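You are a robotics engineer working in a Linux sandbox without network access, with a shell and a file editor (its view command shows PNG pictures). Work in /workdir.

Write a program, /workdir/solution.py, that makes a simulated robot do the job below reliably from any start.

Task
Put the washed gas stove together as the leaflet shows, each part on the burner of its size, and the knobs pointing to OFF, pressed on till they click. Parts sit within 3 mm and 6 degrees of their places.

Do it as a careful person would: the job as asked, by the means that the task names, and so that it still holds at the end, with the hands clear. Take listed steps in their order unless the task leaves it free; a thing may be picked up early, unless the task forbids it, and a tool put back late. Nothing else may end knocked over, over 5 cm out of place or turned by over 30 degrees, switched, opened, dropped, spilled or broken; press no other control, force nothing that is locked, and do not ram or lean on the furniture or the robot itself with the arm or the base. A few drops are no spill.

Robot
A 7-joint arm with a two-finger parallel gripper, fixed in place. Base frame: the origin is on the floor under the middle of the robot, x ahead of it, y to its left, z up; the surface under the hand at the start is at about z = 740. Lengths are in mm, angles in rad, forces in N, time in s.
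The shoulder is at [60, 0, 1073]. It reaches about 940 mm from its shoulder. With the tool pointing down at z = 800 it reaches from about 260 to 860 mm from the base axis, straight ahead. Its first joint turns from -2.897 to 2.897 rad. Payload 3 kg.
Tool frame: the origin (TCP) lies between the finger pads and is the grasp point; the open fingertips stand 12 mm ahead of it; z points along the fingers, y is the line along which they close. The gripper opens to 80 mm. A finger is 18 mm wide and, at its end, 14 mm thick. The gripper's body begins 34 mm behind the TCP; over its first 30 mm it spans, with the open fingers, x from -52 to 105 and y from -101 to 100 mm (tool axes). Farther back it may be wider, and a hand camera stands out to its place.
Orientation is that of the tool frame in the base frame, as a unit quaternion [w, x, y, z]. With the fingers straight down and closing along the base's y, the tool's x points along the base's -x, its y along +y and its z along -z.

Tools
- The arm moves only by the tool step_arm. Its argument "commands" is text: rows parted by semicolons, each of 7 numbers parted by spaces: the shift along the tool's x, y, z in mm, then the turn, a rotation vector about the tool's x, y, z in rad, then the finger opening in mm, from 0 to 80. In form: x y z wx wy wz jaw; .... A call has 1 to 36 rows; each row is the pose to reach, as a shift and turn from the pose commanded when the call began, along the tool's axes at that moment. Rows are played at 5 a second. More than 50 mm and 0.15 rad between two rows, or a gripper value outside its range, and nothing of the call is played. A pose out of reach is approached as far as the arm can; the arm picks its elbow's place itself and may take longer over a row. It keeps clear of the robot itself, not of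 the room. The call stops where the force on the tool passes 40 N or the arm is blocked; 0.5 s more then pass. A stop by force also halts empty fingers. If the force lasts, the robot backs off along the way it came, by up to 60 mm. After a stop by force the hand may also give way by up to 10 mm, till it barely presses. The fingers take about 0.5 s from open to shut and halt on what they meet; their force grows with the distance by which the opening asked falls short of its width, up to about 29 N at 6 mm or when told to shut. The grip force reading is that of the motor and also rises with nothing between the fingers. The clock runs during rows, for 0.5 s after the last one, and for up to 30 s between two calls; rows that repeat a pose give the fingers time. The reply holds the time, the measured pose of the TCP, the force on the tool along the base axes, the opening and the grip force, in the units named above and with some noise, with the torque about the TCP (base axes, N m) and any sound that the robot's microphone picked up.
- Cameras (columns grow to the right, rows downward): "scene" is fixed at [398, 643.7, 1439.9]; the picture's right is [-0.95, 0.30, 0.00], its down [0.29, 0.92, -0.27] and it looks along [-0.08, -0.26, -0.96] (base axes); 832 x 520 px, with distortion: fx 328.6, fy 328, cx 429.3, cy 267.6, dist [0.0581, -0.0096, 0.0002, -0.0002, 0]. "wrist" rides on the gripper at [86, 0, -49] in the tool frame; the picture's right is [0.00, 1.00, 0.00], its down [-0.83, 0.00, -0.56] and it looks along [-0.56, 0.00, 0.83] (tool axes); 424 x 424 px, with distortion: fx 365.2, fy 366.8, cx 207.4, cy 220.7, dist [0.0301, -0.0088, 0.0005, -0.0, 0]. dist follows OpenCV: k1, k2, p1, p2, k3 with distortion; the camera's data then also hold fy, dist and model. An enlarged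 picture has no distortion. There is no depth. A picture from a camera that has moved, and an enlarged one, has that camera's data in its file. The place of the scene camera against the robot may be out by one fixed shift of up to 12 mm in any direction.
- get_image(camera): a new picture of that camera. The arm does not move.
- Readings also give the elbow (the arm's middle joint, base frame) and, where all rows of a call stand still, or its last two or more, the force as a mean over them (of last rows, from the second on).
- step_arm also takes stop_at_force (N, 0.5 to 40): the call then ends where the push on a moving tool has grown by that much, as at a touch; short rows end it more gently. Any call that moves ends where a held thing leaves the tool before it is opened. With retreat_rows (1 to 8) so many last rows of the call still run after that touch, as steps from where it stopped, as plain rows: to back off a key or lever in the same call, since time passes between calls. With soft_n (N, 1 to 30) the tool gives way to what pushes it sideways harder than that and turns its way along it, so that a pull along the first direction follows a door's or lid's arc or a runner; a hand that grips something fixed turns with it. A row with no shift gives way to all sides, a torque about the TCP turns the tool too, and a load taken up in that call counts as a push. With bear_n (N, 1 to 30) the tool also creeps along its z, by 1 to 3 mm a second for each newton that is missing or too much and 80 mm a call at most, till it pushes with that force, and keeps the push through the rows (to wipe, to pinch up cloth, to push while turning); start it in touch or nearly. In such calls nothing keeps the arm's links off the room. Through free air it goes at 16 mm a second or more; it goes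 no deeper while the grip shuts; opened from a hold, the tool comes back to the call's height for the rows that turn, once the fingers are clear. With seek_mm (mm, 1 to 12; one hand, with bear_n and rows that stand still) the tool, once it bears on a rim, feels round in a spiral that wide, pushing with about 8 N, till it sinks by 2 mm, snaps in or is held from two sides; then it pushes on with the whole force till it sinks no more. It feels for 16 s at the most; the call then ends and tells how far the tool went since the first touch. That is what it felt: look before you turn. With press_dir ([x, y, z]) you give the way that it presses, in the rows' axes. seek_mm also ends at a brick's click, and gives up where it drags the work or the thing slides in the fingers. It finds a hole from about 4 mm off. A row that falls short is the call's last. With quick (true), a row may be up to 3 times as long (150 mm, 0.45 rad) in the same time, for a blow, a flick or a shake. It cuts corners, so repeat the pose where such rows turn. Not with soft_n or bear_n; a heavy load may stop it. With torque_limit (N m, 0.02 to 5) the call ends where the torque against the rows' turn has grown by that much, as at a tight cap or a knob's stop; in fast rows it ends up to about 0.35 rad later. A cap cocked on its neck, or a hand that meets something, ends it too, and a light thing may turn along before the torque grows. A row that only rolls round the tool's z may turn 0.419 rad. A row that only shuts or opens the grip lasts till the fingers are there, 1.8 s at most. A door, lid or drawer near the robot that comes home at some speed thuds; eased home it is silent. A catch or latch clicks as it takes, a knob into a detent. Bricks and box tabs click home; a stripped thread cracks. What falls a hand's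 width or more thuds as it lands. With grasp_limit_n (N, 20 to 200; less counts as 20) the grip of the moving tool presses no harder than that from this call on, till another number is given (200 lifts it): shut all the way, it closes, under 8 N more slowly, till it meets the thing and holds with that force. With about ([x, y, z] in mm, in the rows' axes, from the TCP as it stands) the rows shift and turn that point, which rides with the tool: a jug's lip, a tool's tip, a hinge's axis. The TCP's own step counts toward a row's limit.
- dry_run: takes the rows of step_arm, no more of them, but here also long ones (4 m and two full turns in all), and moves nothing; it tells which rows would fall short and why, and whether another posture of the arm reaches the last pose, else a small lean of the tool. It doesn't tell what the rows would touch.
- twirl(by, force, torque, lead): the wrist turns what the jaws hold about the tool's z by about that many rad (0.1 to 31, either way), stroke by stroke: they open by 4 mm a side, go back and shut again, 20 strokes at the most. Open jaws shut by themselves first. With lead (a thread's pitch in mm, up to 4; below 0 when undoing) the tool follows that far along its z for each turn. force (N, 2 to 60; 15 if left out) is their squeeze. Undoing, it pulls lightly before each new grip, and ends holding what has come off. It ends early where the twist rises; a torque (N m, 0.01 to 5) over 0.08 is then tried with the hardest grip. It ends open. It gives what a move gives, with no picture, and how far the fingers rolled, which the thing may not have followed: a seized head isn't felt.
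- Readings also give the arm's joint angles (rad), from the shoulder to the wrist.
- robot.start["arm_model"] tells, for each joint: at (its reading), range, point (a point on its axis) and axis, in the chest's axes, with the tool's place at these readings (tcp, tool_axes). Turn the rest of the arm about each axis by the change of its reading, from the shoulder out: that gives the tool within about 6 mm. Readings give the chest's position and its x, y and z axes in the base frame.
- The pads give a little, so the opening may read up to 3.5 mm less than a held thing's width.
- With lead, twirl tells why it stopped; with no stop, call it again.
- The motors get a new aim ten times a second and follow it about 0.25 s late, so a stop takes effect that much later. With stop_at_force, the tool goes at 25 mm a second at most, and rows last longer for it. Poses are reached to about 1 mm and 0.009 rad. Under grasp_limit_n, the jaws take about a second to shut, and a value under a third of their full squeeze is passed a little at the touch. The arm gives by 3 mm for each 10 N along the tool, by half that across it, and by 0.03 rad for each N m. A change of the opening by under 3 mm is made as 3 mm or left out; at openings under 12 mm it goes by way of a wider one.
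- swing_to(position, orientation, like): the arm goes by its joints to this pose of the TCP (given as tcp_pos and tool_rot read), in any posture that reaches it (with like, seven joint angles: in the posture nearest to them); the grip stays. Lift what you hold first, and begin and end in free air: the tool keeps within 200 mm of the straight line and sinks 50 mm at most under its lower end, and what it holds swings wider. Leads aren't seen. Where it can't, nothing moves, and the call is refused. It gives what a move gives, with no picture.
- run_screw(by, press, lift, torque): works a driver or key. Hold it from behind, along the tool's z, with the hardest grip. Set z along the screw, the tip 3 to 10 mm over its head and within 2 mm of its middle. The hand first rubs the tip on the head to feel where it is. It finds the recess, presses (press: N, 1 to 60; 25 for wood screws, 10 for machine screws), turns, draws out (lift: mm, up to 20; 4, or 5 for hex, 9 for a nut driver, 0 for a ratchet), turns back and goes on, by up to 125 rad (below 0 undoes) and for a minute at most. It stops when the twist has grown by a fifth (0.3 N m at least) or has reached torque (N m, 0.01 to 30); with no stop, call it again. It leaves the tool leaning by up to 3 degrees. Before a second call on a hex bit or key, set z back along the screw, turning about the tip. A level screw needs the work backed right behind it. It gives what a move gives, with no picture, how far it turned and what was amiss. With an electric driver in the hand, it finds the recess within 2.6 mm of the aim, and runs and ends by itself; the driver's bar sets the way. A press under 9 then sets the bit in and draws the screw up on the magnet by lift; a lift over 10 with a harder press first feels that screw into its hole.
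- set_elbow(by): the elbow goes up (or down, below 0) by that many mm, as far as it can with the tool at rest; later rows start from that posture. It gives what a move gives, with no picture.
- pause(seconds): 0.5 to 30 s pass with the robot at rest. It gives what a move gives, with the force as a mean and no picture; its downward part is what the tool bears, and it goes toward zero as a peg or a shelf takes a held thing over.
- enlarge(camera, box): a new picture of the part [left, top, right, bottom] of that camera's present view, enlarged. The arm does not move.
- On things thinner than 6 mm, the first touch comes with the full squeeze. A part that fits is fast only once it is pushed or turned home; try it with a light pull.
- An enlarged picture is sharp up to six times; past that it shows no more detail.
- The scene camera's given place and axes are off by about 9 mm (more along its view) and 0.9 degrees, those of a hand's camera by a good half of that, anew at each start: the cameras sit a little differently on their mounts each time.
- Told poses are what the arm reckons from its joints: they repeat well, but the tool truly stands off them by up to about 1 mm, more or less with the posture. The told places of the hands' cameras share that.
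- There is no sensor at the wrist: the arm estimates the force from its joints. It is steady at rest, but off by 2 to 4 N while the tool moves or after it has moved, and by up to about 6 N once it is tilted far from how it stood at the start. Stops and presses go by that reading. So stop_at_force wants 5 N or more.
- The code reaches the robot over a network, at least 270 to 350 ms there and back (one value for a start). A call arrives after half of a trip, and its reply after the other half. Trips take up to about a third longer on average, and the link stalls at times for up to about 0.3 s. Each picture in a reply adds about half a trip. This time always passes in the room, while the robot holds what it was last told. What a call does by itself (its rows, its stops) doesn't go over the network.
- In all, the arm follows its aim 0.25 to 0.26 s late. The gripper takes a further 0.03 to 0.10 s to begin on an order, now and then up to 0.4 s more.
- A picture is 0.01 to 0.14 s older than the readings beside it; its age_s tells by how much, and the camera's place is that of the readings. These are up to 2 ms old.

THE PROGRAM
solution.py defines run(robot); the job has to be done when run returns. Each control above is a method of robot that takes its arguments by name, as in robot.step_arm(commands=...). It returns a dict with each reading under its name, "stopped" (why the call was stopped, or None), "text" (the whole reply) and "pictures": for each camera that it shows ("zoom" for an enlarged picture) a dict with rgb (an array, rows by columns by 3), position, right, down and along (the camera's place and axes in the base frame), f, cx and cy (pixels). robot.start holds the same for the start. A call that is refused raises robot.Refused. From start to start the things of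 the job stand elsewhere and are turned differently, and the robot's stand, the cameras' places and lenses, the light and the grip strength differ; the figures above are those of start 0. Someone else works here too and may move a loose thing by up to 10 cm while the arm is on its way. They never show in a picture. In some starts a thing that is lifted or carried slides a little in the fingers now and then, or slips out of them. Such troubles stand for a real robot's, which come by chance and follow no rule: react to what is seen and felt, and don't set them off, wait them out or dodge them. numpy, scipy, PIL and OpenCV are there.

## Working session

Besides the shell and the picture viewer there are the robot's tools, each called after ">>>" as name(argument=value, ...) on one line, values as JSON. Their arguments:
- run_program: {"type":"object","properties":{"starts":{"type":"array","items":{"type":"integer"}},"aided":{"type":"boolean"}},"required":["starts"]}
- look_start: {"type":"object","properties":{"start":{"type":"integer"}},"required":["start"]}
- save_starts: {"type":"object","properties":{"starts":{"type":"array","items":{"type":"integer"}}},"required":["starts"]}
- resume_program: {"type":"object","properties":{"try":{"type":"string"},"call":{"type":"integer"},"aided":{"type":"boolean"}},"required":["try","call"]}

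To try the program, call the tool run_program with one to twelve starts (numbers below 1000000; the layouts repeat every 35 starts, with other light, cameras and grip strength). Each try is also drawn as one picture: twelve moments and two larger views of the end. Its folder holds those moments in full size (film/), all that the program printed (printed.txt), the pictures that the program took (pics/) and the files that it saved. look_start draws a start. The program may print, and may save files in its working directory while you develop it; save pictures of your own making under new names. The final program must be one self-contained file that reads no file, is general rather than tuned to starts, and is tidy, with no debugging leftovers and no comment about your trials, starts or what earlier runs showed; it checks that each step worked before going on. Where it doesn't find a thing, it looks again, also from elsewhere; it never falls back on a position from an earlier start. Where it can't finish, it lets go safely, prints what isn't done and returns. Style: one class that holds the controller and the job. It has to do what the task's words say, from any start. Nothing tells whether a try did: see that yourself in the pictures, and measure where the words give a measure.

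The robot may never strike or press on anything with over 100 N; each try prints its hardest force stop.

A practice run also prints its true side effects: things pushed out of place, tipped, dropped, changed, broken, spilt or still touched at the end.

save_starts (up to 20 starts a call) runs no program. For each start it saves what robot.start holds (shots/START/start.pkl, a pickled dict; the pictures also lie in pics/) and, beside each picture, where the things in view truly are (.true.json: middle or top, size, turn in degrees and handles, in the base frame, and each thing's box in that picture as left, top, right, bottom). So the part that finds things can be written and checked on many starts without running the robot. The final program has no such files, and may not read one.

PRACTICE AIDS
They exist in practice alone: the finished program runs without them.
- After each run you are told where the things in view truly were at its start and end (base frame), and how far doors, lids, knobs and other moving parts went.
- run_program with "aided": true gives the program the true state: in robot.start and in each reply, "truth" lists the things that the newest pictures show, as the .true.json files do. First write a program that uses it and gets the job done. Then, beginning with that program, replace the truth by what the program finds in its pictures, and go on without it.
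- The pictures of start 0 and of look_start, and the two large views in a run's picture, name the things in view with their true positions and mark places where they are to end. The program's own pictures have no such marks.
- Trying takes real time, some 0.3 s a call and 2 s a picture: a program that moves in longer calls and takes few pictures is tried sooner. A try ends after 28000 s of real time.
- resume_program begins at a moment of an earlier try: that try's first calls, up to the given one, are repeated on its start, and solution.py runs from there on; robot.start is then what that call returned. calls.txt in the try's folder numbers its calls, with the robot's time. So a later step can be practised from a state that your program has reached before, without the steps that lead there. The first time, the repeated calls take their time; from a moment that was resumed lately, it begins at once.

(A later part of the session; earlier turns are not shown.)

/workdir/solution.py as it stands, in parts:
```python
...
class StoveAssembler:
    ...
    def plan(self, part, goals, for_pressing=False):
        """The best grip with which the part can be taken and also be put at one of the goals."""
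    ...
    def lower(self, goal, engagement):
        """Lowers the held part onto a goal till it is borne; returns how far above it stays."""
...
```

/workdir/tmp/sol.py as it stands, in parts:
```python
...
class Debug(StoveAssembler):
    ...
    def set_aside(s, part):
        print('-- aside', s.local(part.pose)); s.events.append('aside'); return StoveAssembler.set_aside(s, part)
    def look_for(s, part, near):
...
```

```bash
cd /workdir && python3 - <<'EOF'
import glob,re,collections,os
picks=collections.Counter(); lost=collections.Counter(); rows=[]
for f in sorted(glob.glob('runs/*/diag.txt')):
    run=int(f.split('/')[1][:3])
    if run>=44: continue
    src=open(os.path.dirname(f)+'/solution.py').read() if os.path.exists(os.path.dirname(f)+'/solution.py') else ''
    staged='stage' in src.lower().replace('stages','') or 'class Exp' in src
    name=None;plan=None;counted=False
    for l in open(f):
        if l.startswith('=='): name=re.sub(r'^(large|small|medium) ','',re.match(r'== (.*?) (large|small|medium) [\[N]',l).group(1)) if re.match(r'== (.*?) (large|small|medium) [\[N]',l) else l
        if l.startswith('-- aside'): name=name if name else 'knob'
        m=re.match(r'\s+plan c([\d.]+) lean (\d+)->(\d+) w(\d+)',l)
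        if m: plan=(float(m.group(1)),int(m.group(2)),int(m.group(3)),int(m.group(4))); counted=False
        if l.startswith('  load') and plan and not counted:
            key=('knob-fin' if plan[3]==11 else 'knob-skirt' if plan[3]==36 else name, 'lean>=20' if plan[1]>=20 else 'upright'); picks[key]+=1; counted=True
        if 'left the tool' in l and plan:
            key=('knob-fin' if plan[3]==11 else 'knob-skirt' if plan[3]==36 else name, 'lean>=20' if plan[1]>=20 else 'upright'); lost[key]+=1; rows.append((f.split('/')[1],staged,key,plan,l.strip()[:50],l.strip()[-22:]))
for k in sorted(picks,key=str): print(k,picks[k],lost[k])
for r in rows: print(r)
EOF
```

```text
('burner cap', 'lean>=20') 6 0
('burner cap', 'upright') 173 7
('burner crown', 'lean>=20') 68 1
('burner crown', 'upright') 108 1
('drip dish', 'lean>=20') 4 0
('drip dish', 'upright') 201 0
('knob-fin', 'lean>=20') 13 1
('knob-fin', 'upright') 194 2
('knob-skirt', 'lean>=20') 30 1
('knob-skirt', 'upright') 51 0
('pan support', 'upright') 159 4
('018_start1', False, ('burner crown', 'upright'), (1.7, 0, 0, 54), "! 140 take install ['stopped in row 13: the held t", "one'] [ 54. 584. 800.]")
('018_start1', False, ('knob-fin', 'lean>=20'), (2.0, 20, 20, 11), "! 263 travel put ['heard: thud', 'stopped in row 1", "one'] [670. 274. 904.]")
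('018_start2', False, ('burner cap', 'upright'), (2.5, 10, 10, 56), "! 185 travel put ['stopped in row 4: the held thin", "one'] [657. 107. 847.]")
('018_start2', False, ('pan support', 'upright'), (0.3, 0, 0, 6), "! 245 travel put ['stopped in row 5: the held thin", "one'] [196. 584. 906.]")
('018_start2', False, ('knob-fin', 'upright'), (0.5, 6, 6, 11), "! 275 travel put ['heard: thud', 'stopped in row 1", "one'] [714. 134. 903.]")
('018_start3', False, ('burner cap', 'upright'), (2.5, 10, 10, 46), "! 159 travel put ['stopped in row 3: the held thin", "one'] [720. 155. 842.]")
('018_start7', False, ('burner cap', 'upright'), (2.6, 10, 10, 66), "! 145 take install ['stopped in row 9: the held th", "'] [ 498. -485.  781.]")
('020_start12', False, ('pan support', 'upright'), (0.3, 0, 0, 6), "! 216 take install ['stopped in row 13: the held t", "one'] [-22. 656. 834.]")
('020_start12', False, ('knob-fin', 'upright'), (3.6, 0, 0, 11), "! 335 travel carry ['heard: thud', 'stopped in row", "one'] [824. 191. 899.]")
('021_start23', False, ('burner cap', 'upright'), (2.3, 0, 0, 66), "! 148 take install ['stopped in row 13: the held t", "one'] [716.  37. 801.]")
('022_start51', False, ('pan support', 'upright'), (0.3, 0, 0, 6), "! 223 travel carry ['stopped in row 4: the held th", "one'] [233. 549. 902.]")
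('022_start66', False, ('burner cap', 'upright'), (2.5, 10, 10, 56), "! 188 travel carry ['stopped in row 5: the held th", "'] [ 539. -289.  864.]")
('022_start66', False, ('pan support', 'upright'), (0.2, 1, 0, 6), "! 217 take install ['stopped in row 13: the held t", "one'] [588. 518. 836.]")
('031_start48', False, ('burner crown', 'lean>=20'), (2.7, 20, 20, 64), "! 103 travel carry ['stopped in row 5: the held th", "one'] [592. 225. 857.]")
('031_start48', False, ('knob-skirt', 'lean>=20'), (11.3, 28, 44, 36), "! 425 travel carry ['heard: thud', 'stopped in row", "'] [ 648. -572.  868.]")
('031_start50', False, ('burner cap', 'upright'), (1.1, 0, 30, 46), "! 187 travel carry ['heard: thud', 'stopped in row", "'] [ 541. -205.  877.]")
('043_start159', False, ('burner cap', 'upright'), (2.5, 10, 10, 56), "! 185 take install ['stopped in row 13: the held t", "one'] [658. 177. 804.]")
```

>>> run_program(starts=[192,193,194,195,196,197,198,199,200,201,202,203])

```text
start 192: the program ran to its end; ended at 909 s after 349 calls; force stops 0; side effects: none; picture: runs/051_start192/film.png
truly, at the start (base frame, mm): gas stove middle [417.0, 318.0, 782.0], turned -45.0 degrees; large drip dish middle [839.0, -19.0, 754.0], turned -45.0 degrees; large burner crown middle [223.0, 689.0, 758.0], turned -45.0 degrees; large burner cap middle [732.0, 46.0, 755.0], turned -45.0 degrees; pan support middle [-21.0, 629.0, 775.0], turned -45.0 degrees; small drip dish middle [730.0, -129.0, 754.0], turned -45.0 degrees; small burner crown middle [32.0, 513.0, 758.0], turned -45.0 degrees; small burner cap middle [701.0, 163.0, 755.0], turned 91.0 degrees; pan support middle [155.0, 573.0, 775.0], turned -30.0 degrees; medium drip dish middle [590.0,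 -36.0, 754.0], turned 155.0 degrees; medium burner crown middle [93.0, 454.0, 758.0], turned -45.0 degrees; medium burner cap middle [638.0, 96.0, 755.0], turned 52.0 degrees; pan support middle [99.0, 750.0, 775.0], turned -15.0 degrees; stove knob middle [279.0, 626.0, 761.0], turned -45.0 degrees; stove knob middle [863.0, 106.0, 761.0], turned -25.0 degrees; stove knob middle [820.0, 166.0, 761.0], turned -80.0 degrees
truly, at the end (base frame, mm): gas stove middle [417.0, 318.0, 782.0], turned -45.0 degrees; large drip dish middle [316.0, 457.0, 812.0], turned -73.0 degrees; large burner crown middle [315.0, 456.0, 826.0], turned -61.0 degrees; large burner cap middle [315.0, 456.0, 837.0], turned 15.0 degrees; pan support middle [556.0, 217.0, 833.0], turned -45.0 degrees; small drip dish middle [436.0, 337.0, 812.0], turned -123.0 degrees; small burner crown middle [436.0, 337.0, 826.0], turned -151.0 degrees; small burner cap middle [436.0, 337.0, 837.0], turned 91.0 degrees; pan support middle [435.0, 336.0, 833.0], turned -45.0 degrees; medium drip dish middle [557.0, 216.0, 812.0], turned 126.0 degrees; medium burner crown middle [556.0, 217.0, 826.0], turned -119.0 degrees; medium burner cap middle [556.0, 216.0, 837.0], turned 37.0 degrees; pan support middle [315.0, 457.0, 833.0], turned 45.0 degrees; stove knob middle [464.0, 125.0, 823.0], turned -45.0 degrees; stove knob middle [344.0, 245.0, 823.0], turned -45.0 degrees; stove knob middle [223.0, 365.0, 823.0], turned -45.0 degrees
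The stove is put together.

start 193: the program ran to its end; ended at 903 s after 348 calls; force stops 0; side effects: none; picture: runs/051_start193/film.png
truly, at the start (base frame, mm): gas stove middle [536.0, 293.0, 782.0], turned -45.0 degrees; large drip dish middle [945.0, -54.0, 754.0], turned -45.0 degrees; large burner crown middle [329.0, 654.0, 758.0], turned -45.0 degrees; large burner cap middle [838.0, 11.0, 755.0], turned -45.0 degrees; pan support middle [85.0, 594.0, 775.0], turned -45.0 degrees; small drip dish middle [836.0, -164.0, 754.0], turned -45.0 degrees; small burner crown middle [138.0, 477.0, 758.0], turned -45.0 degrees; small burner cap middle [827.0, 120.0, 755.0], turned -45.0 degrees; pan support middle [262.0, 537.0, 775.0], turned -30.0 degrees; medium drip dish middle [696.0, -74.0, 754.0], turned 106.0 degrees; medium burner crown middle [187.0, 385.0, 758.0], turned 135.0 degrees; medium burner cap middle [764.0, 71.0, 755.0], turned -45.0 degrees; pan support middle [205.0, 714.0, 775.0], turned -15.0 degrees; stove knob middle [385.0, 590.0, 761.0], turned -45.0 degrees; stove knob middle [909.0, 196.0, 758.0], turned -55.0 degrees; stove knob middle [887.0, 74.0, 761.0], turned -60.0 degrees
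truly, at the end (base frame, mm): gas stove middle [536.0, 293.0, 782.0], turned -45.0 degrees; large drip dish middle [434.0, 430.0, 812.0], turned -173.0 degrees; large burner crown middle [434.0, 430.0, 826.0], turned -90.0 degrees; large burner cap middle [433.0, 430.0, 837.0], turned 60.0 degrees; pan support middle [434.0, 429.0, 833.0], turned -134.0 degrees; small drip dish middle [556.0, 311.0, 812.0], turned 52.0 degrees; small burner crown middle [555.0, 311.0, 826.0], turned -119.0 degrees; small burner cap middle [555.0, 310.0, 837.0], turned -89.0 degrees; pan support middle [555.0, 310.0, 833.0], turned -44.0 degrees; medium drip dish middle [677.0, 192.0, 812.0], turned 66.0 degrees; medium burner crown middle [676.0, 192.0, 826.0], turned 30.0 degrees; medium burner cap middle [676.0, 192.0, 837.0], turned -90.0 degrees; pan support middle [677.0, 192.0, 833.0], turned -135.0 degrees; stove knob middle [463.0, 218.0, 823.0], turned -44.0 degrees; stove knob middle [342.0, 338.0, 823.0], turned -45.0 degrees; stove leaflet middle [763.0, 519.0, 873.0], turned -38.0 degrees
The stove is put together.

start 194: the program ran to its end; ended at 1389 s after 527 calls; force stops 1, the hardest at 79 N; side effects: none; picture: runs/051_start194/film.png
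truly, at the start (base frame, mm): gas stove middle [417.0, 389.0, 782.0], turned -45.0 degrees; large drip dish middle [839.0, 52.0, 754.0], turned -45.0 degrees; large burner crown middle [223.0, 760.0, 758.0], turned -45.0 degrees; large burner cap middle [706.0, 100.0, 755.0], turned 144.0 degrees; pan support middle [-21.0, 700.0, 775.0], turned -45.0 degrees; small drip dish middle [689.0, -84.0, 754.0], turned 134.0 degrees; small burner crown middle [12.0, 540.0, 754.0], turned -69.0 degrees; small burner cap middle [721.0, 226.0, 755.0], turned -45.0 degrees; pan support middle [155.0, 643.0, 775.0], turned -30.0 degrees; medium drip dish middle [573.0, 33.0, 754.0], turned 1.0 degrees; medium burner crown middle [93.0, 525.0, 758.0], turned -45.0 degrees; medium burner cap middle [658.0, 177.0, 755.0], turned -45.0 degrees; pan support middle [99.0, 820.0, 775.0], turned -15.0 degrees; stove knob middle [303.0, 723.0, 761.0], turned 47.0 degrees; stove knob middle [776.0, 281.0, 761.0], turned -158.0 degrees; stove knob middle [690.0, 372.0, 753.0], turned -128.0 degrees
truly, at the end (base frame, mm): gas stove middle [417.0, 389.0, 782.0], turned -45.0 degrees; large drip dish middle [316.0, 527.0, 812.0], turned -159.0 degrees; large burner crown middle [315.0, 528.0, 826.0], turned -102.0 degrees; large burner cap middle [314.0, 527.0, 837.0], turned 114.0 degrees; pan support middle [436.0, 408.0, 833.0], turned -135.0 degrees; small drip dish middle [436.0, 408.0, 812.0], turned 51.0 degrees; small burner crown middle [435.0, 408.0, 826.0], turned -122.0 degrees; small burner cap middle [434.0, 408.0, 837.0], turned -90.0 degrees; pan support middle [556.0, 288.0, 833.0], turned -135.0 degrees; medium drip dish middle [556.0, 288.0, 812.0], turned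 -54.0 degrees; medium burner crown middle [556.0, 288.0, 826.0], turned -87.0 degrees; medium burner cap middle [557.0, 288.0, 837.0], turned -45.0 degrees; pan support middle [315.0, 528.0, 833.0], turned 45.0 degrees; stove knob middle [344.0, 315.0, 823.0], turned -45.0 degrees; stove knob middle [223.0, 436.0, 823.0], turned -45.0 degrees; stove knob middle [464.0, 195.0, 823.0], turned -45.0 degrees
The stove is put together.

start 195: the program ran to its end; ended at 825 s after 317 calls; force stops 0; side effects: none; picture: runs/051_start195/film.png
truly, at the start (base frame, mm): gas stove middle [417.0, 318.0, 782.0], turned -45.0 degrees; large drip dish middle [839.0, -19.0, 754.0], turned -45.0 degrees; large burner crown middle [223.0, 689.0, 758.0], turned -45.0 degrees; large burner cap middle [732.0, 46.0, 755.0], turned -45.0 degrees; pan support middle [-21.0, 629.0, 775.0], turned -45.0 degrees; small drip dish middle [718.0, -158.0, 754.0], turned -39.0 degrees; small burner crown middle [32.0, 513.0, 758.0], turned -45.0 degrees; small burner cap middle [721.0, 156.0, 755.0], turned -45.0 degrees; pan support middle [155.0, 573.0, 775.0], turned -30.0 degrees; medium drip dish middle [612.0, -18.0, 754.0], turned -45.0 degrees; medium burner crown middle [93.0, 454.0, 758.0], turned -45.0 degrees; medium burner cap middle [658.0, 106.0, 755.0], turned -45.0 degrees; pan support middle [99.0, 750.0, 775.0], turned -15.0 degrees; stove knob middle [298.0, 624.0, 761.0], turned 37.0 degrees; stove knob middle [902.0, 84.0, 761.0], turned -36.0 degrees; stove knob middle [805.0, 164.0, 761.0], turned -15.0 degrees
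truly, at the end (base frame, mm): gas stove middle [417.0, 318.0, 782.0], turned -45.0 degrees; large drip dish middle [316.0, 457.0, 812.0], turned -87.0 degrees; large burner crown middle [315.0, 457.0, 826.0], turned -75.0 degrees; large burner cap middle [315.0, 457.0, 837.0], turned -75.0 degrees; pan support middle [314.0, 456.0, 833.0], turned -135.0 degrees; small drip dish middle [436.0, 337.0, 812.0], turned 75.0 degrees; small burner crown middle [436.0, 337.0, 826.0], turned -105.0 degrees; small burner cap middle [435.0, 336.0, 837.0], turned -90.0 degrees; pan support middle [555.0, 217.0, 833.0], turned -135.0 degrees; medium drip dish middle [556.0, 217.0, 812.0], turned -65.0 degrees; medium burner crown middle [556.0, 216.0, 826.0], turned -120.0 degrees; medium burner cap middle [556.0, 216.0, 837.0], turned -45.0 degrees; pan support middle [435.0, 336.0, 833.0], turned 45.0 degrees; stove knob middle [223.0, 365.0, 823.0], turned -45.0 degrees; stove knob middle [464.0, 125.0, 823.0], turned -45.0 degrees; stove knob middle [344.0, 245.0, 823.0], turned -45.0 degrees
The stove is put together.

start 196: the program ran to its end; ended at 954 s after 369 calls; force stops 0; side effects: none; picture: runs/051_start196/film.png
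truly, at the start (base frame, mm): gas stove middle [401.0, 371.0, 782.0], turned -45.0 degrees; large drip dish middle [839.0, 52.0, 754.0], turned -45.0 degrees; large burner crown middle [223.0, 760.0, 758.0], turned -45.0 degrees; large burner cap middle [732.0, 117.0, 755.0], turned -45.0 degrees; pan support middle [-21.0, 700.0, 775.0], turned -45.0 degrees; small drip dish middle [730.0, -58.0, 754.0], turned -45.0 degrees; small burner crown middle [19.0, 558.0, 758.0], turned -72.0 degrees; small burner cap middle [721.0, 226.0, 755.0], turned -45.0 degrees; pan support middle [155.0, 643.0, 775.0], turned -30.0 degrees; medium drip dish middle [612.0, 53.0, 754.0], turned -45.0 degrees; medium burner crown middle [93.0, 525.0, 758.0], turned -45.0 degrees; medium burner cap middle [658.0, 177.0, 755.0], turned -45.0 degrees; pan support middle [99.0, 820.0, 775.0], turned -15.0 degrees; stove knob middle [311.0, 700.0, 761.0], turned -48.0 degrees; stove knob middle [891.0, 143.0, 761.0], turned 6.0 degrees; stove knob middle [784.0, 319.0, 759.0], turned -55.0 degrees
truly, at the end (base frame, mm): gas stove middle [401.0, 371.0, 782.0], turned -45.0 degrees; large drip dish middle [301.0, 510.0, 812.0], turned -88.0 degrees; large burner crown middle [300.0, 510.0, 826.0], turned -105.0 degrees; large burner cap middle [300.0, 511.0, 837.0], turned -76.0 degrees; pan support middle [421.0, 390.0, 833.0], turned -135.0 degrees; small drip dish middle [420.0, 390.0, 812.0], turned -135.0 degrees; small burner crown middle [419.0, 390.0, 826.0], turned -148.0 degrees; small burner cap middle [420.0, 389.0, 837.0], turned -90.0 degrees; pan support middle [540.0, 269.0, 833.0], turned -135.0 degrees; medium drip dish middle [539.0, 268.0, 812.0], turned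 -75.0 degrees; medium burner crown middle [539.0, 268.0, 826.0], turned -90.0 degrees; medium burner cap middle [539.0, 268.0, 837.0], turned -45.0 degrees; pan support middle [300.0, 511.0, 833.0], turned 44.0 degrees; stove knob middle [208.0, 419.0, 823.0], turned -46.0 degrees; stove knob middle [446.0, 177.0, 823.0], turned -45.0 degrees; stove knob middle [327.0, 298.0, 823.0], turned -46.0 degrees
The stove is put together.

start 197: the program ran to its end; ended at 1179 s after 427 calls; force stops 0; side effects: none; picture: runs/051_start197/film.png
truly, at the start (base frame, mm): gas stove middle [470.0, -170.0, 782.0], turned -90.0 degrees; large drip dish middle [535.0, -710.0, 754.0], turned -89.0 degrees; large burner crown middle [595.0, 230.0, 758.0], turned -90.0 degrees; large burner cap middle [504.0, -589.0, 755.0], turned -89.0 degrees; pan support middle [380.0, 360.0, 775.0], turned -90.0 degrees; small drip dish middle [380.0, -712.0, 754.0], turned -89.0 degrees; small burner crown middle [335.0, 240.0, 758.0], turned -90.0 degrees; small burner cap middle [573.0, -503.0, 755.0], turned -89.0 degrees; pan support middle [465.0, 195.0, 775.0], turned -75.0 degrees; medium drip dish middle [327.0, -537.0, 754.0], turned -57.0 degrees; medium burner crown middle [337.0, 155.0, 758.0], turned -90.0 degrees; medium burner cap middle [493.0, -494.0, 755.0], turned -89.0 degrees; pan support middle [550.0, 360.0, 775.0], turned -60.0 degrees; stove knob middle [590.0, 145.0, 761.0], turned -90.0 degrees; stove knob middle [656.0, -625.0, 761.0], turned 88.0 degrees; stove knob middle [665.0, -505.0, 761.0], turned -144.0 degrees
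truly, at the end (base frame, mm): gas stove middle [470.0, -170.0, 782.0], turned -90.0 degrees; large drip dish middle [497.0, -1.0, 812.0], turned -174.0 degrees; large burner crown middle [495.0, 0.0, 826.0], turned -75.0 degrees; large burner cap middle [495.0, 0.0, 837.0], turned -180.0 degrees; pan support middle [497.0, -1.0, 833.0], turned -180.0 degrees; small drip dish middle [496.0, -172.0, 812.0], turned -126.0 degrees; small burner crown middle [496.0, -169.0, 826.0], turned -165.0 degrees; small burner cap middle [496.0, -169.0, 837.0], turned -135.0 degrees; pan support middle [496.0, -171.0, 833.0], turned -90.0 degrees; medium drip dish middle [497.0, -341.0, 812.0], turned -93.0 degrees; medium burner crown middle [496.0, -340.0, 826.0], turned -180.0 degrees; medium burner cap middle [495.0, -340.0, 837.0], turned -43.0 degrees; pan support middle [496.0, -340.0, 833.0], turned -180.0 degrees; stove knob middle [366.0, -170.0, 823.0], turned -90.0 degrees; stove knob middle [366.0, -340.0, 823.0], turned -90.0 degrees; stove knob middle [366.0, 0.0, 823.0], turned -90.0 degrees
The stove is put together.

start 198: the program ran to its end; ended at 834 s after 309 calls; force stops 0; side effects: none; picture: runs/051_start198/film.png
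truly, at the start (base frame, mm): gas stove middle [417.0, 318.0, 782.0], turned -45.0 degrees; large drip dish middle [839.0, -19.0, 754.0], turned -45.0 degrees; large burner crown middle [223.0, 689.0, 758.0], turned -45.0 degrees; large burner cap middle [715.0, 37.0, 755.0], turned -45.0 degrees; pan support middle [-21.0, 629.0, 775.0], turned -45.0 degrees; small drip dish middle [704.0, -160.0, 754.0], turned -30.0 degrees; small burner crown middle [32.0, 513.0, 758.0], turned -45.0 degrees; small burner cap middle [740.0, 128.0, 755.0], turned 50.0 degrees; pan support middle [156.0, 573.0, 775.0], turned -30.0 degrees; medium drip dish middle [612.0, -18.0, 754.0], turned -45.0 degrees; medium burner crown middle [93.0, 454.0, 758.0], turned -45.0 degrees; medium burner cap middle [668.0, 99.0, 755.0], turned 50.0 degrees; pan support middle [99.0, 750.0, 775.0], turned -15.0 degrees; stove knob middle [279.0, 626.0, 761.0], turned -45.0 degrees; stove knob middle [804.0, 155.0, 761.0], turned 165.0 degrees; stove knob middle [771.0, 217.0, 761.0], turned -168.0 degrees
truly, at the end (base frame, mm): gas stove middle [417.0, 318.0, 782.0], turned -45.0 degrees; large drip dish middle [317.0, 456.0, 812.0], turned -160.0 degrees; large burner crown middle [316.0, 457.0, 826.0], turned -75.0 degrees; large burner cap middle [315.0, 457.0, 837.0], turned -44.0 degrees; pan support middle [435.0, 336.0, 833.0], turned 45.0 degrees; small drip dish middle [436.0, 336.0, 812.0], turned -117.0 degrees; small burner crown middle [436.0, 336.0, 826.0], turned -106.0 degrees; small burner cap middle [436.0, 336.0, 837.0], turned 5.0 degrees; pan support middle [556.0, 217.0, 833.0], turned -135.0 degrees; medium drip dish middle [557.0, 217.0, 812.0], turned -65.0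 degrees; medium burner crown middle [556.0, 216.0, 826.0], turned -120.0 degrees; medium burner cap middle [556.0, 216.0, 837.0], turned 5.0 degrees; pan support middle [315.0, 457.0, 833.0], turned 45.0 degrees; stove knob middle [344.0, 245.0, 823.0], turned -45.0 degrees; stove knob middle [223.0, 365.0, 823.0], turned -45.0 degrees; stove leaflet middle [653.0, 535.0, 873.0], turned -54.0 degrees
The stove is put together.

start 199: the program ran to its end; ended at 907 s after 333 calls; force stops 0; side effects: none; picture: runs/051_start199/film.png
truly, at the start (base frame, mm): gas stove middle [470.0, -70.0, 782.0], turned -90.0 degrees; large drip dish middle [530.0, -607.0, 754.0], turned -90.0 degrees; large burner crown middle [595.0, 330.0, 758.0], turned -90.0 degrees; large burner cap middle [500.0, -485.0, 755.0], turned -90.0 degrees; pan support middle [380.0, 460.0, 775.0], turned -90.0 degrees; small drip dish middle [375.0, -607.0, 754.0], turned -90.0 degrees; small burner crown middle [335.0, 340.0, 758.0], turned -90.0 degrees; small burner cap middle [570.0, -400.0, 755.0], turned -90.0 degrees; pan support middle [465.0, 295.0, 775.0], turned -75.0 degrees; medium drip dish middle [338.0, -426.0, 754.0], turned 151.0 degrees; medium burner crown middle [317.0, 267.0, 758.0], turned 127.0 degrees; medium burner cap middle [490.0, -390.0, 755.0], turned -90.0 degrees; pan support middle [550.0, 460.0, 775.0], turned -60.0 degrees; stove knob middle [616.0, 255.0, 761.0], turned 60.0 degrees; stove knob middle [662.0, -471.0, 761.0], turned -122.0 degrees; stove knob middle [656.0, -532.0, 761.0], turned -22.0 degrees
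truly, at the end (base frame, mm): gas stove middle [470.0, -70.0, 782.0], turned -90.0 degrees; large drip dish middle [496.0, 101.0, 812.0], turned 9.0 degrees; large burner crown middle [496.0, 100.0, 826.0], turned -106.0 degrees; large burner cap middle [497.0, 101.0, 837.0], turned 0.0 degrees; pan support middle [497.0, -69.0, 833.0], turned 180.0 degrees; small drip dish middle [497.0, -70.0, 812.0], turned 174.0 degrees; small burner crown middle [496.0, -70.0, 826.0], turned -135.0 degrees; small burner cap middle [496.0, -70.0, 837.0], turned -75.0 degrees; pan support middle [498.0, -240.0, 833.0], turned -90.0 degrees; medium drip dish middle [496.0, -240.0, 812.0], turned 129.0 degrees; medium burner crown middle [497.0, -240.0, 826.0], turned 66.0 degrees; medium burner cap middle [497.0, -240.0, 837.0], turned -90.0 degrees; pan support middle [496.0, 100.0, 833.0], turned 0.0 degrees; stove knob middle [366.0, -70.0, 823.0], turned -90.0 degrees; stove knob middle [366.0, 100.0, 823.0], turned -90.0 degrees; stove knob middle [366.0, -240.0, 823.0], turned -90.0 degrees
The stove is put together.

start 200: the program ran to its end; ended at 833 s after 314 calls; force stops 0; side effects: none; picture: runs/051_start200/film.png
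truly, at the start (base frame, mm): gas stove middle [439.0, 336.0, 782.0], turned -45.0 degrees; large drip dish middle [875.0, 16.0, 754.0], turned -45.0 degrees; large burner crown middle [250.0, 708.0, 758.0], turned -47.0 degrees; large burner cap middle [767.0, 81.0, 755.0], turned -45.0 degrees; pan support middle [4.0, 658.0, 775.0], turned -47.0 degrees; small drip dish middle [765.0, -93.0, 754.0], turned -45.0 degrees; small burner crown middle [52.0, 540.0, 758.0], turned -47.0 degrees; small burner cap middle [757.0, 191.0, 755.0], turned -45.0 degrees; pan support middle [178.0, 595.0, 775.0], turned -32.0 degrees; medium drip dish middle [622.0, 17.0, 754.0], turned -121.0 degrees; medium burner crown middle [111.0, 478.0, 758.0], turned -47.0 degrees; medium burner cap middle [693.0, 142.0, 755.0], turned -45.0 degrees; pan support middle [129.0, 774.0, 775.0], turned -17.0 degrees; stove knob middle [304.0, 643.0, 761.0], turned -47.0 degrees; stove knob middle [907.0, 114.0, 761.0], turned 46.0 degrees; stove knob middle [821.0, 169.0, 761.0], turned 83.0 degrees
truly, at the end (base frame, mm): gas stove middle [439.0, 336.0, 782.0], turned -45.0 degrees; large drip dish middle [337.0, 475.0, 812.0], turned -144.0 degrees; large burner crown middle [335.0, 474.0, 826.0], turned -92.0 degrees; large burner cap middle [335.0, 475.0, 837.0], turned -75.0 degrees; pan support middle [336.0, 474.0, 833.0], turned -135.0 degrees; small drip dish middle [457.0, 356.0, 812.0], turned -125.0 degrees; small burner crown middle [457.0, 355.0, 826.0], turned -107.0 degrees; small burner cap middle [458.0, 355.0, 837.0], turned -89.0 degrees; pan support middle [579.0, 235.0, 833.0], turned -134.0 degrees; medium drip dish middle [579.0, 235.0, 812.0], turned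 -129.0 degrees; medium burner crown middle [579.0, 236.0, 826.0], turned -152.0 degrees; medium burner cap middle [579.0, 236.0, 837.0], turned -75.0 degrees; pan support middle [458.0, 355.0, 833.0], turned 46.0 degrees; stove knob middle [366.0, 262.0, 823.0], turned -44.0 degrees; stove knob middle [487.0, 143.0, 823.0], turned -44.0 degrees; stove knob middle [245.0, 382.0, 823.0], turned -44.0 degrees
The stove is put together.

start 201: the program ran to its end; ended at 1144 s after 437 calls; force stops 0; side effects: none; picture: runs/051_start201/film.png
truly, at the start (base frame, mm): gas stove middle [417.0, 389.0, 782.0], turned -45.0 degrees; large drip dish middle [839.0, 52.0, 754.0], turned -45.0 degrees; large burner crown middle [223.0, 760.0, 758.0], turned -45.0 degrees; large burner cap middle [732.0, 117.0, 755.0], turned -45.0 degrees; pan support middle [-21.0, 700.0, 775.0], turned -45.0 degrees; small drip dish middle [730.0, -58.0, 754.0], turned -45.0 degrees; small burner crown middle [32.0, 583.0, 758.0], turned -45.0 degrees; small burner cap middle [702.0, 238.0, 755.0], turned -156.0 degrees; pan support middle [156.0, 643.0, 775.0], turned -30.0 degrees; medium drip dish middle [612.0, 53.0, 754.0], turned -45.0 degrees; medium burner crown middle [93.0, 525.0, 758.0], turned -45.0 degrees; medium burner cap middle [658.0, 177.0, 755.0], turned -45.0 degrees; pan support middle [99.0, 820.0, 775.0], turned -15.0 degrees; stove knob middle [279.0, 697.0, 761.0], turned -45.0 degrees; stove knob middle [810.0, 266.0, 761.0], turned -92.0 degrees; stove knob middle [727.0, 357.0, 753.0], turned 160.0 degrees
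truly, at the end (base frame, mm): gas stove middle [417.0, 389.0, 782.0], turned -45.0 degrees; large drip dish middle [316.0, 527.0, 812.0], turned -129.0 degrees; large burner crown middle [316.0, 527.0, 826.0], turned -75.0 degrees; large burner cap middle [316.0, 527.0, 837.0], turned -76.0 degrees; pan support middle [436.0, 407.0, 833.0], turned -135.0 degrees; small drip dish middle [435.0, 408.0, 812.0], turned 24.0 degrees; small burner crown middle [436.0, 407.0, 826.0], turned -80.0 degrees; small burner cap middle [436.0, 407.0, 837.0], turned 160.0 degrees; pan support middle [556.0, 288.0, 833.0], turned -135.0 degrees; medium drip dish middle [556.0, 287.0, 812.0], turned -57.0 degrees; medium burner crown middle [556.0, 287.0, 826.0], turned -150.0 degrees; medium burner cap middle [556.0, 288.0, 837.0], turned -90.0 degrees; pan support middle [315.0, 526.0, 833.0], turned 45.0 degrees; stove knob middle [464.0, 195.0, 823.0], turned -45.0 degrees; stove knob middle [344.0, 315.0, 823.0], turned -45.0 degrees; stove knob middle [223.0, 436.0, 823.0], turned -45.0 degrees
The stove is put together.

start 202: the program ran to its end; ended at 893 s after 343 calls; force stops 0; side effects: none; picture: runs/051_start202/film.png
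truly, at the start (base frame, mm): gas stove middle [488.0, 318.0, 782.0], turned -45.0 degrees; large drip dish middle [910.0, -19.0, 754.0], turned -45.0 degrees; large burner crown middle [293.0, 689.0, 758.0], turned -45.0 degrees; large burner cap middle [803.0, 46.0, 755.0], turned -45.0 degrees; pan support middle [49.0, 629.0, 775.0], turned -45.0 degrees; small drip dish middle [800.0, -129.0, 754.0], turned -45.0 degrees; small burner crown middle [78.0, 496.0, 758.0], turned -161.0 degrees; small burner cap middle [782.0, 170.0, 755.0], turned 35.0 degrees; pan support middle [226.0, 573.0, 775.0], turned -30.0 degrees; medium drip dish middle [668.0, -62.0, 754.0], turned -45.0 degrees; medium burner crown middle [164.0, 454.0, 758.0], turned -45.0 degrees; medium burner cap middle [728.0, 106.0, 755.0], turned -45.0 degrees; pan support middle [170.0, 750.0, 775.0], turned -15.0 degrees; stove knob middle [350.0, 626.0, 761.0], turned -45.0 degrees; stove knob middle [907.0, 155.0, 761.0], turned 54.0 degrees; stove knob middle [880.0, 88.0, 761.0], turned -54.0 degrees
truly, at the end (base frame, mm): gas stove middle [488.0, 318.0, 782.0], turned -45.0 degrees; large drip dish middle [387.0, 457.0, 812.0], turned -174.0 degrees; large burner crown middle [386.0, 457.0, 826.0], turned -88.0 degrees; large burner cap middle [386.0, 456.0, 837.0], turned -90.0 degrees; pan support middle [387.0, 457.0, 833.0], turned -135.0 degrees; small drip dish middle [506.0, 336.0, 812.0], turned -126.0 degrees; small burner crown middle [507.0, 337.0, 826.0], turned 154.0 degrees; small burner cap middle [506.0, 337.0, 837.0], turned 36.0 degrees; pan support middle [626.0, 216.0, 833.0], turned -135.0 degrees; medium drip dish middle [628.0, 217.0, 812.0], turned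 -84.0 degrees; medium burner crown middle [627.0, 216.0, 826.0], turned -150.0 degrees; medium burner cap middle [627.0, 216.0, 837.0], turned -75.0 degrees; pan support middle [507.0, 336.0, 833.0], turned -45.0 degrees; stove knob middle [535.0, 124.0, 823.0], turned -45.0 degrees; stove knob middle [294.0, 365.0, 823.0], turned -45.0 degrees; stove knob middle [414.0, 245.0, 823.0], turned -45.0 degrees
The stove is put together.

start 203: the program ran to its end; ended at 840 s after 308 calls; force stops 0; side effects: none; picture: runs/051_start203/film.png
truly, at the start (base frame, mm): gas stove middle [470.0, 80.0, 782.0], turned -90.0 degrees; large drip dish middle [545.0, -466.0, 754.0], turned -79.0 degrees; large burner crown middle [599.0, 477.0, 758.0], turned -91.0 degrees; large burner cap middle [502.0, -332.0, 755.0], turned -90.0 degrees; pan support middle [386.0, 611.0, 775.0], turned -91.0 degrees; small drip dish middle [376.0, -453.0, 754.0], turned -90.0 degrees; small burner crown middle [339.0, 492.0, 758.0], turned -91.0 degrees; small burner cap middle [572.0, -248.0, 755.0], turned -90.0 degrees; pan support middle [468.0, 444.0, 775.0], turned -76.0 degrees; medium drip dish middle [325.0, -282.0, 754.0], turned -94.0 degrees; medium burner crown middle [326.0, 403.0, 758.0], turned -123.0 degrees; medium burner cap middle [492.0, -237.0, 755.0], turned -90.0 degrees; pan support middle [556.0, 608.0, 775.0], turned -61.0 degrees; stove knob middle [591.0, 405.0, 761.0], turned -6.0 degrees; stove knob middle [661.0, -421.0, 761.0], turned -25.0 degrees; stove knob middle [642.0, -236.0, 761.0], turned 169.0 degrees
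truly, at the end (base frame, mm): gas stove middle [470.0, 80.0, 782.0], turned -90.0 degrees; large drip dish middle [497.0, 249.0, 812.0], turned -88.0 degrees; large burner crown middle [496.0, 250.0, 826.0], turned -91.0 degrees; large burner cap middle [495.0, 251.0, 837.0], turned -135.0 degrees; pan support middle [496.0, 80.0, 833.0], turned 0.0 degrees; small drip dish middle [497.0, 80.0, 812.0], turned -166.0 degrees; small burner crown middle [496.0, 80.0, 826.0], turned -121.0 degrees; small burner cap middle [495.0, 79.0, 837.0], turned -91.0 degrees; pan support middle [496.0, -91.0, 833.0], turned -90.0 degrees; medium drip dish middle [497.0, -91.0, 812.0], turned -129.0 degrees; medium burner crown middle [496.0, -91.0, 826.0], turned 132.0 degrees; medium burner cap middle [496.0, -91.0, 837.0], turned -60.0 degrees; pan support middle [496.0, 250.0, 833.0], turned 1.0 degrees; stove knob middle [366.0, -90.0, 823.0], turned -90.0 degrees; stove knob middle [366.0, 80.0, 823.0], turned -90.0 degrees; stove knob middle [366.0, 250.0, 823.0], turned -90.0 degrees
The stove is put together.
```

View /workdir/runs/051_start194/film.png

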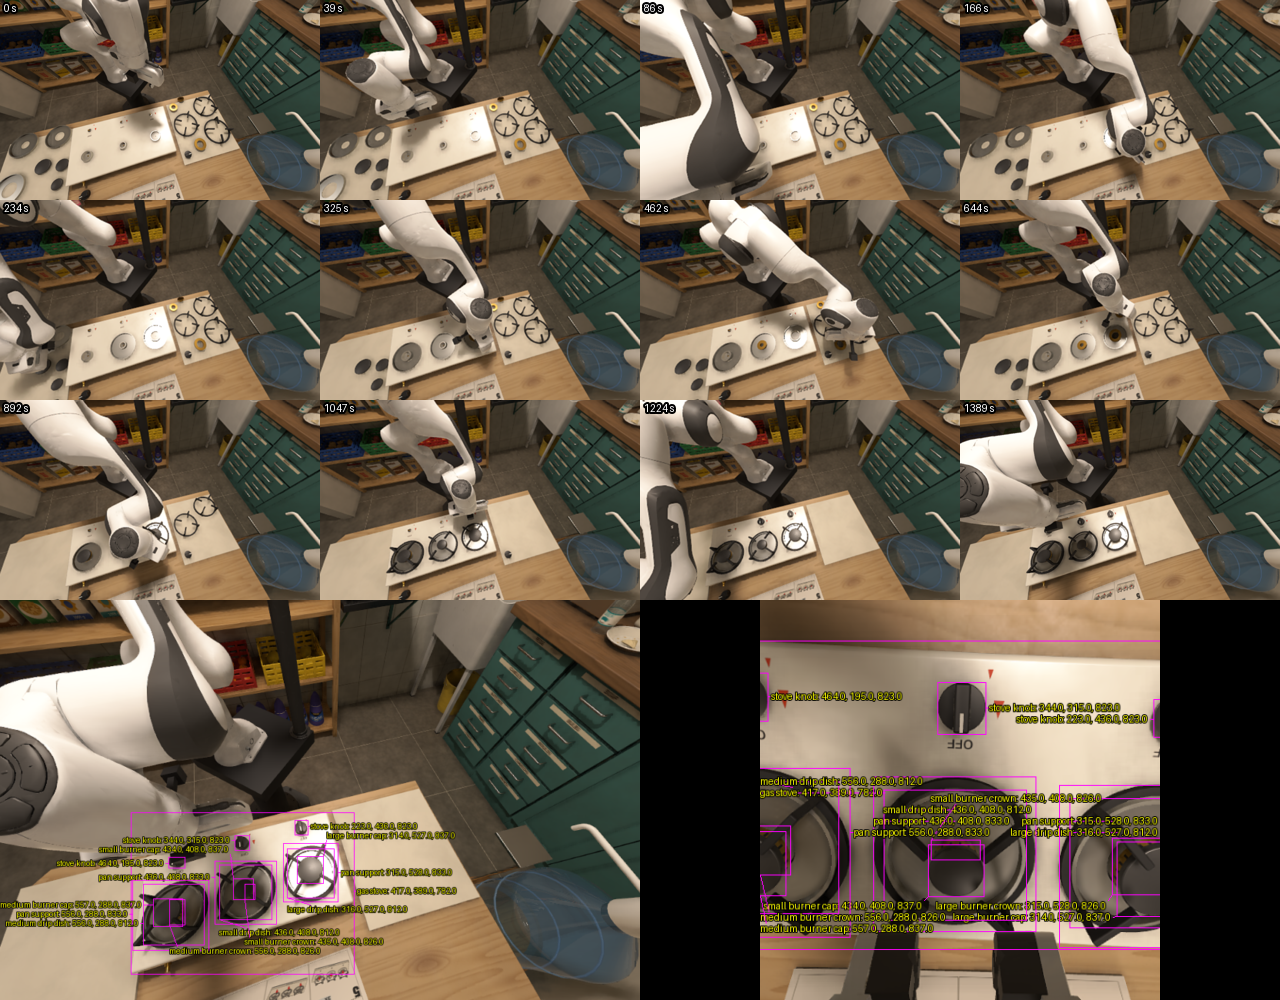

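```bash
cd /workdir && python3 -c "
import cv2,numpy as np
cv2.imwrite('tmp/a.png',np.vstack([cv2.imread(f'runs/051_start{s}/film.png')[600:] for s in (193,198)]))
"; grep -v -E 's (step_arm|get_image)$' runs/051_start194/calls.txt; sed -n 180,400p runs/051_start194/calls.txt | sed 's/ s step_arm/m/; s/ s get_image/P/' | tr '\n' ';'
```

```text
3 5.5 s set_elbow
8 14.4 s set_elbow
69 177.4 s set_elbow
481 1283.9 s set_elbow
483 1287.7 s swing_to
180 442.1m;181 442.4P;182 445.3m;183 450.2m;184 450.6P;185 458.7m;186 459.1P;187 462.1m;188 462.5P;189 465.0m;190 465.4P;191 472.1m;192 474.2m;193 477.7m;194 478.1P;195 482.6m;196 483.0P;197 485.5m;198 490.3m;199 491.9m;200 495.6m;201 496.0P;202 500.9m;203 501.2P;204 503.8m;205 504.2P;206 510.7m;207 512.8m;208 516.2m;209 516.6P;210 520.0m;211 521.8m;212 525.3m;213 530.2m;214 530.6P;215 535.8m;216 536.2P;217 539.1m;218 539.5P;219 547.9m;220 548.3P;221 550.9m;222 551.3P;223 557.8m;224 559.9m;225 563.3m;226 563.7P;227 566.9m;228 568.8m;229 572.3m;230 576.6m;231 577.0P;232 582.2m;233 582.6P;234 588.9m;235 589.2P;236 599.0m;237 599.3P;238 601.9m;239 602.3P;240 609.0m;241 611.1m;242 614.2m;243 616.1m;244 619.5m;245 623.8m;246 624.2P;247 629.0m;248 629.4P;249 633.5m;250 633.9P;251 643.6m;252 644.0P;253 646.5m;254 646.9P;255 653.6m;256 655.6m;257 659.1m;258 659.5P;259 665.5m;260 665.9P;261 668.4m;262 673.1m;263 674.8m;264 678.3m;265 678.7P;266 690.4m;267 690.8P;268 693.5m;269 693.9P;270 700.6m;271 702.7m;272 706.2m;273 706.5P;274 708.4m;275 710.3m;276 713.8m;277 718.1m;278 718.5P;279 723.2m;280 723.6P;281 728.0m;282 728.3P;283 733.6m;284 734.1P;285 736.7m;286 737.1P;287 743.8m;288 745.9m;289 749.5m;290 749.8P;291 755.2m;292 755.7P;293 758.1m;294 762.4m;295 764.1m;296 767.6m;297 768.0P;298 777.3m;299 777.7P;300 780.3m;301 780.7P;302 787.2m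;303 789.3m;304 792.8m;305 793.2P;306 797.2m;307 797.5P;308 800.1m;309 804.5m;310 806.2m;311 809.7m;312 810.1P;313 821.9m;314 822.2P;315 824.9m;316 825.3P;317 831.8m;318 833.9m;319 837.4m;320 837.7P;321 845.3m;322 845.7P;323 848.3m;324 852.6m;325 854.3m;326 857.7m;327 858.1P;328 865.6m;329 866.0P;330 868.9m;331 869.2P;332 875.8m;333 877.9m;334 881.4m;335 881.8P;336 888.2m;337 888.6P;338 891.6m;339 897.4m;340 899.0m;341 902.5m;342 902.9P;343 909.0m;344 910.7m;345 911.1P;346 913.9m;347 914.3P;348 920.8m;349 922.9m;350 926.3m;351 926.7P;352 934.5m;353 934.9P;354 937.9m;355 944.0m;356 945.6m;357 949.1m;358 949.5P;359 955.9m;360 956.2P;361 959.0m;362 959.3P;363 966.0m;364 968.1m;365 971.6m;366 972.0P;367 979.7m;368 980.0P;369 982.9m;370 988.6m;371 990.3m;372 993.7m;373 994.1P;374 999.3m;375 999.7P;376 1005.8m;377 1006.2P;378 1008.8m;379 1009.1P;380 1015.6m;381 1017.7m;382 1021.2m;383 1021.6P;384 1029.5m;385 1029.9P;386 1032.4m;387 1037.4m;388 1039.0m;389 1040.7m;390 1042.4m;391 1044.0m;392 1045.7m;393 1047.4m;394 1049.5m;395 1051.6m;396 1055.0m;397 1055.4P;398 1060.8m;399 1061.1P;400 1063.7m;
```

View /workdir/tmp/a.png

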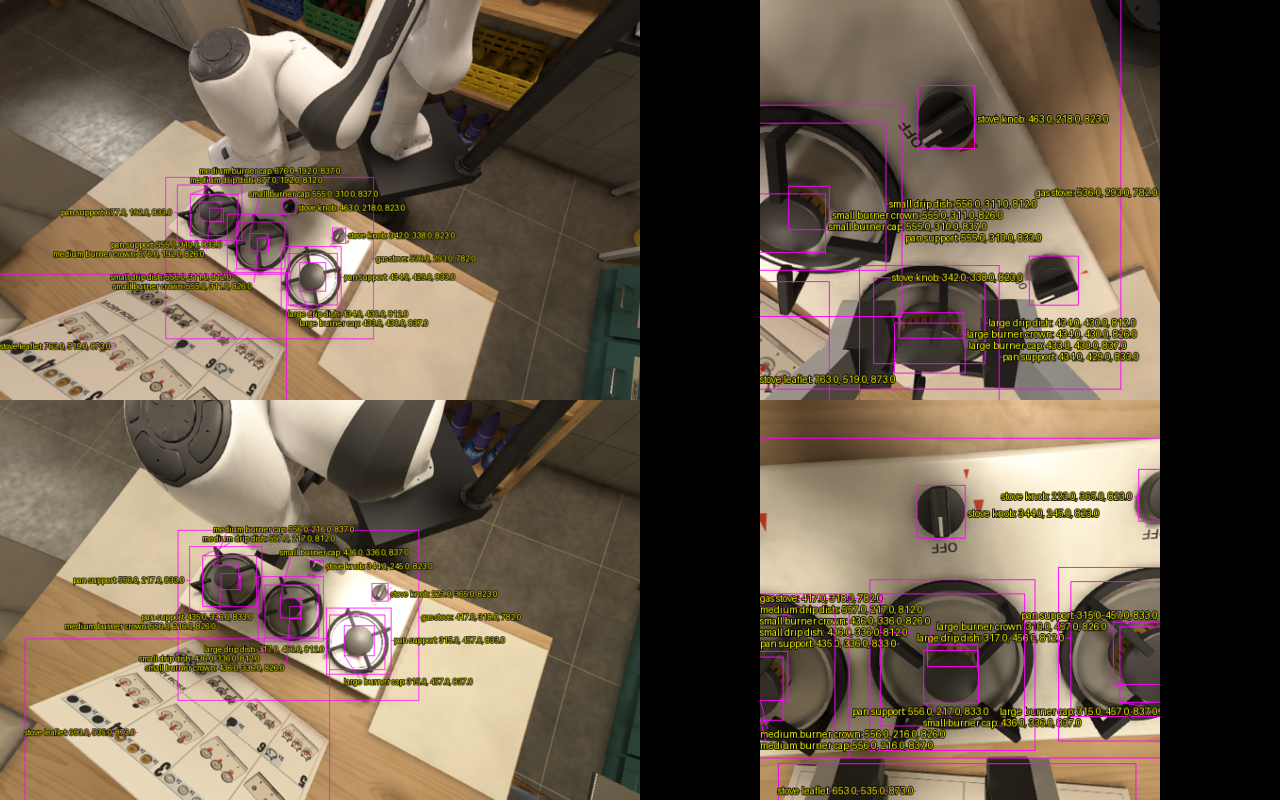

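```bash
cd /workdir && python3 -c "
import cv2,numpy as np,glob
cv2.imwrite('tmp/a.png',np.vstack([np.hstack([cv2.imread(f) for f in sorted(glob.glob(f'runs/051_start{s}/pics/*wrist.png'))[-3:]]) for s in (193,198)]))
"; sed -n '40,180p;400,527p' runs/051_start194/calls.txt | sed 's/ s step_arm/m/; s/ s get_image/P/' | tr '\n' ';'; cat runs/051_start194/printed.txt
```

```text
40 80.0P;41 82.8m;42 83.2P;43 86.5m;44 86.8P;45 90.1m;46 90.5P;47 93.3m;48 93.7P;49 96.6m;50 96.9P;51 100.0m;52 100.3P;53 129.6m;54 131.2m;55 131.6P;56 134.4m;57 134.8P;58 141.5m;59 143.6m;60 147.0m;61 147.4P;62 155.3m;63 155.6P;64 158.1m;65 165.7m;66 167.4m;67 170.9m;68 171.3P;69 177.4 s set_elbow;70 185.5m;71 187.2m;72 187.6P;73 190.3m;74 190.7P;75 197.4m;76 199.5m;77 203.0m;78 203.3P;79 209.6m;80 209.9P;81 212.4m;82 219.6m;83 221.2m;84 224.7m;85 225.1P;86 231.0m;87 231.3P;88 234.0m;89 234.4P;90 241.1m;91 243.1m;92 246.6m;93 247.0P;94 251.4m;95 251.8P;96 254.3m;97 261.9m;98 263.9m;99 267.4m;100 267.8P;101 275.3m;102 275.7P;103 278.2m;104 278.6P;105 285.2m;106 287.3m;107 290.8m;108 291.1P;109 295.8m;110 296.1P;111 298.7m;112 301.0m;113 303.1m;114 303.5P;115 306.1m;116 307.5m;117 309.4m;118 309.7P;119 312.4m;120 313.7m;121 315.6m;122 316.0P;123 318.6m;124 320.3m;125 322.1m;126 322.5P;127 325.1m;128 327.0m;129 328.9m;130 329.3P;131 331.9m;132 333.4m;133 335.2m;134 335.6P;135 338.2m;136 340.0m;137 341.9m;138 342.2P;139 344.8m;140 346.2m;141 348.1m;142 348.4P;143 351.0m;144 352.9m;145 354.8m;146 355.2P;147 357.8m;148 359.9m;149 361.8m;150 362.2P;151 364.8m;152 366.4m;153 368.3m;154 368.7P;155 373.5m;156 373.9P;157 376.5m;158 378.3m;159 380.0m;160 383.5m;161 389.2m;162 389.6P;163 394.8m;164 395.1P;165 397.7m;166 398.1P;167 404.8m;168 406.8m;169 410.3m;170 410.7P;171 416.7m;172 417.1P;173 419.6m;174 424.4m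;175 426.1m;176 429.6m;177 430.0P;178 439.1m;179 439.5P;180 442.1m;400 1063.7m;401 1064.1P;402 1070.5m;403 1072.7m;404 1076.1m;405 1076.5P;406 1083.2m;407 1083.6P;408 1086.1m;409 1091.4m;410 1093.1m;411 1094.8m;412 1096.5m;413 1098.1m;414 1099.8m;415 1101.5m;416 1103.4m;417 1105.1m;418 1108.6m;419 1109.0P;420 1117.6m;421 1118.7m;422 1119.1P;423 1125.9m;424 1126.2P;425 1130.8m;426 1131.2P;427 1137.1m;428 1137.4P;429 1140.8m;430 1141.2P;431 1144.0m;432 1144.4P;433 1148.0m;434 1148.3P;435 1151.6m;436 1152.0P;437 1154.7m;438 1155.1P;439 1158.8m;440 1159.1P;441 1162.6m;442 1162.9P;443 1166.0m;444 1166.4P;445 1173.3m;446 1173.6P;447 1180.8m;448 1181.2P;449 1188.3m;450 1188.7P;451 1195.7m;452 1196.0P;453 1205.9m;454 1206.3P;455 1216.8m;456 1217.1P;457 1224.3m;458 1224.7P;459 1229.5m;460 1229.8P;461 1232.4m;462 1232.8P;463 1239.5m;464 1241.6m;465 1245.1m;466 1245.4P;467 1251.2m;468 1251.5P;469 1254.1m;470 1256.9m;471 1258.4m;472 1261.9m;473 1266.5m;474 1266.9P;475 1269.5m;476 1269.8P;477 1276.5m;478 1278.6m;479 1282.1m;480 1282.4P;481 1283.9 s set_elbow;482 1285.6m;483 1287.7 s swing_to;484 1290.8m;485 1291.1P;486 1293.7m;487 1299.6m;488 1301.2m;489 1302.9m;490 1304.6m;491 1306.3m;492 1308.0m;493 1309.7m;494 1311.8m;495 1313.5m;496 1317.0m;497 1317.3P;498 1321.1m;499 1321.5P;500 1326.5m;501 1326.8P;502 1333.0m;503 1333.4P;504 1336.2m;505 1336.6P;506 1341.0m;507 1341.4P;508 1344.2m;509 1344.6P;510 1351.1m;511 1353.2m;512 1356.7m;513 1357.0P;514 1359.4m;515 1359.8P;516 1362.7m;517 1368.5m;518 1370.2m;519 1373.7m;520 1374.1P;521 1379.0m;522 1379.3P;523 1383.1m;524 1383.5P;525 1386.3m;526 1386.7P;527 1388.7m;The stove is put together.
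```

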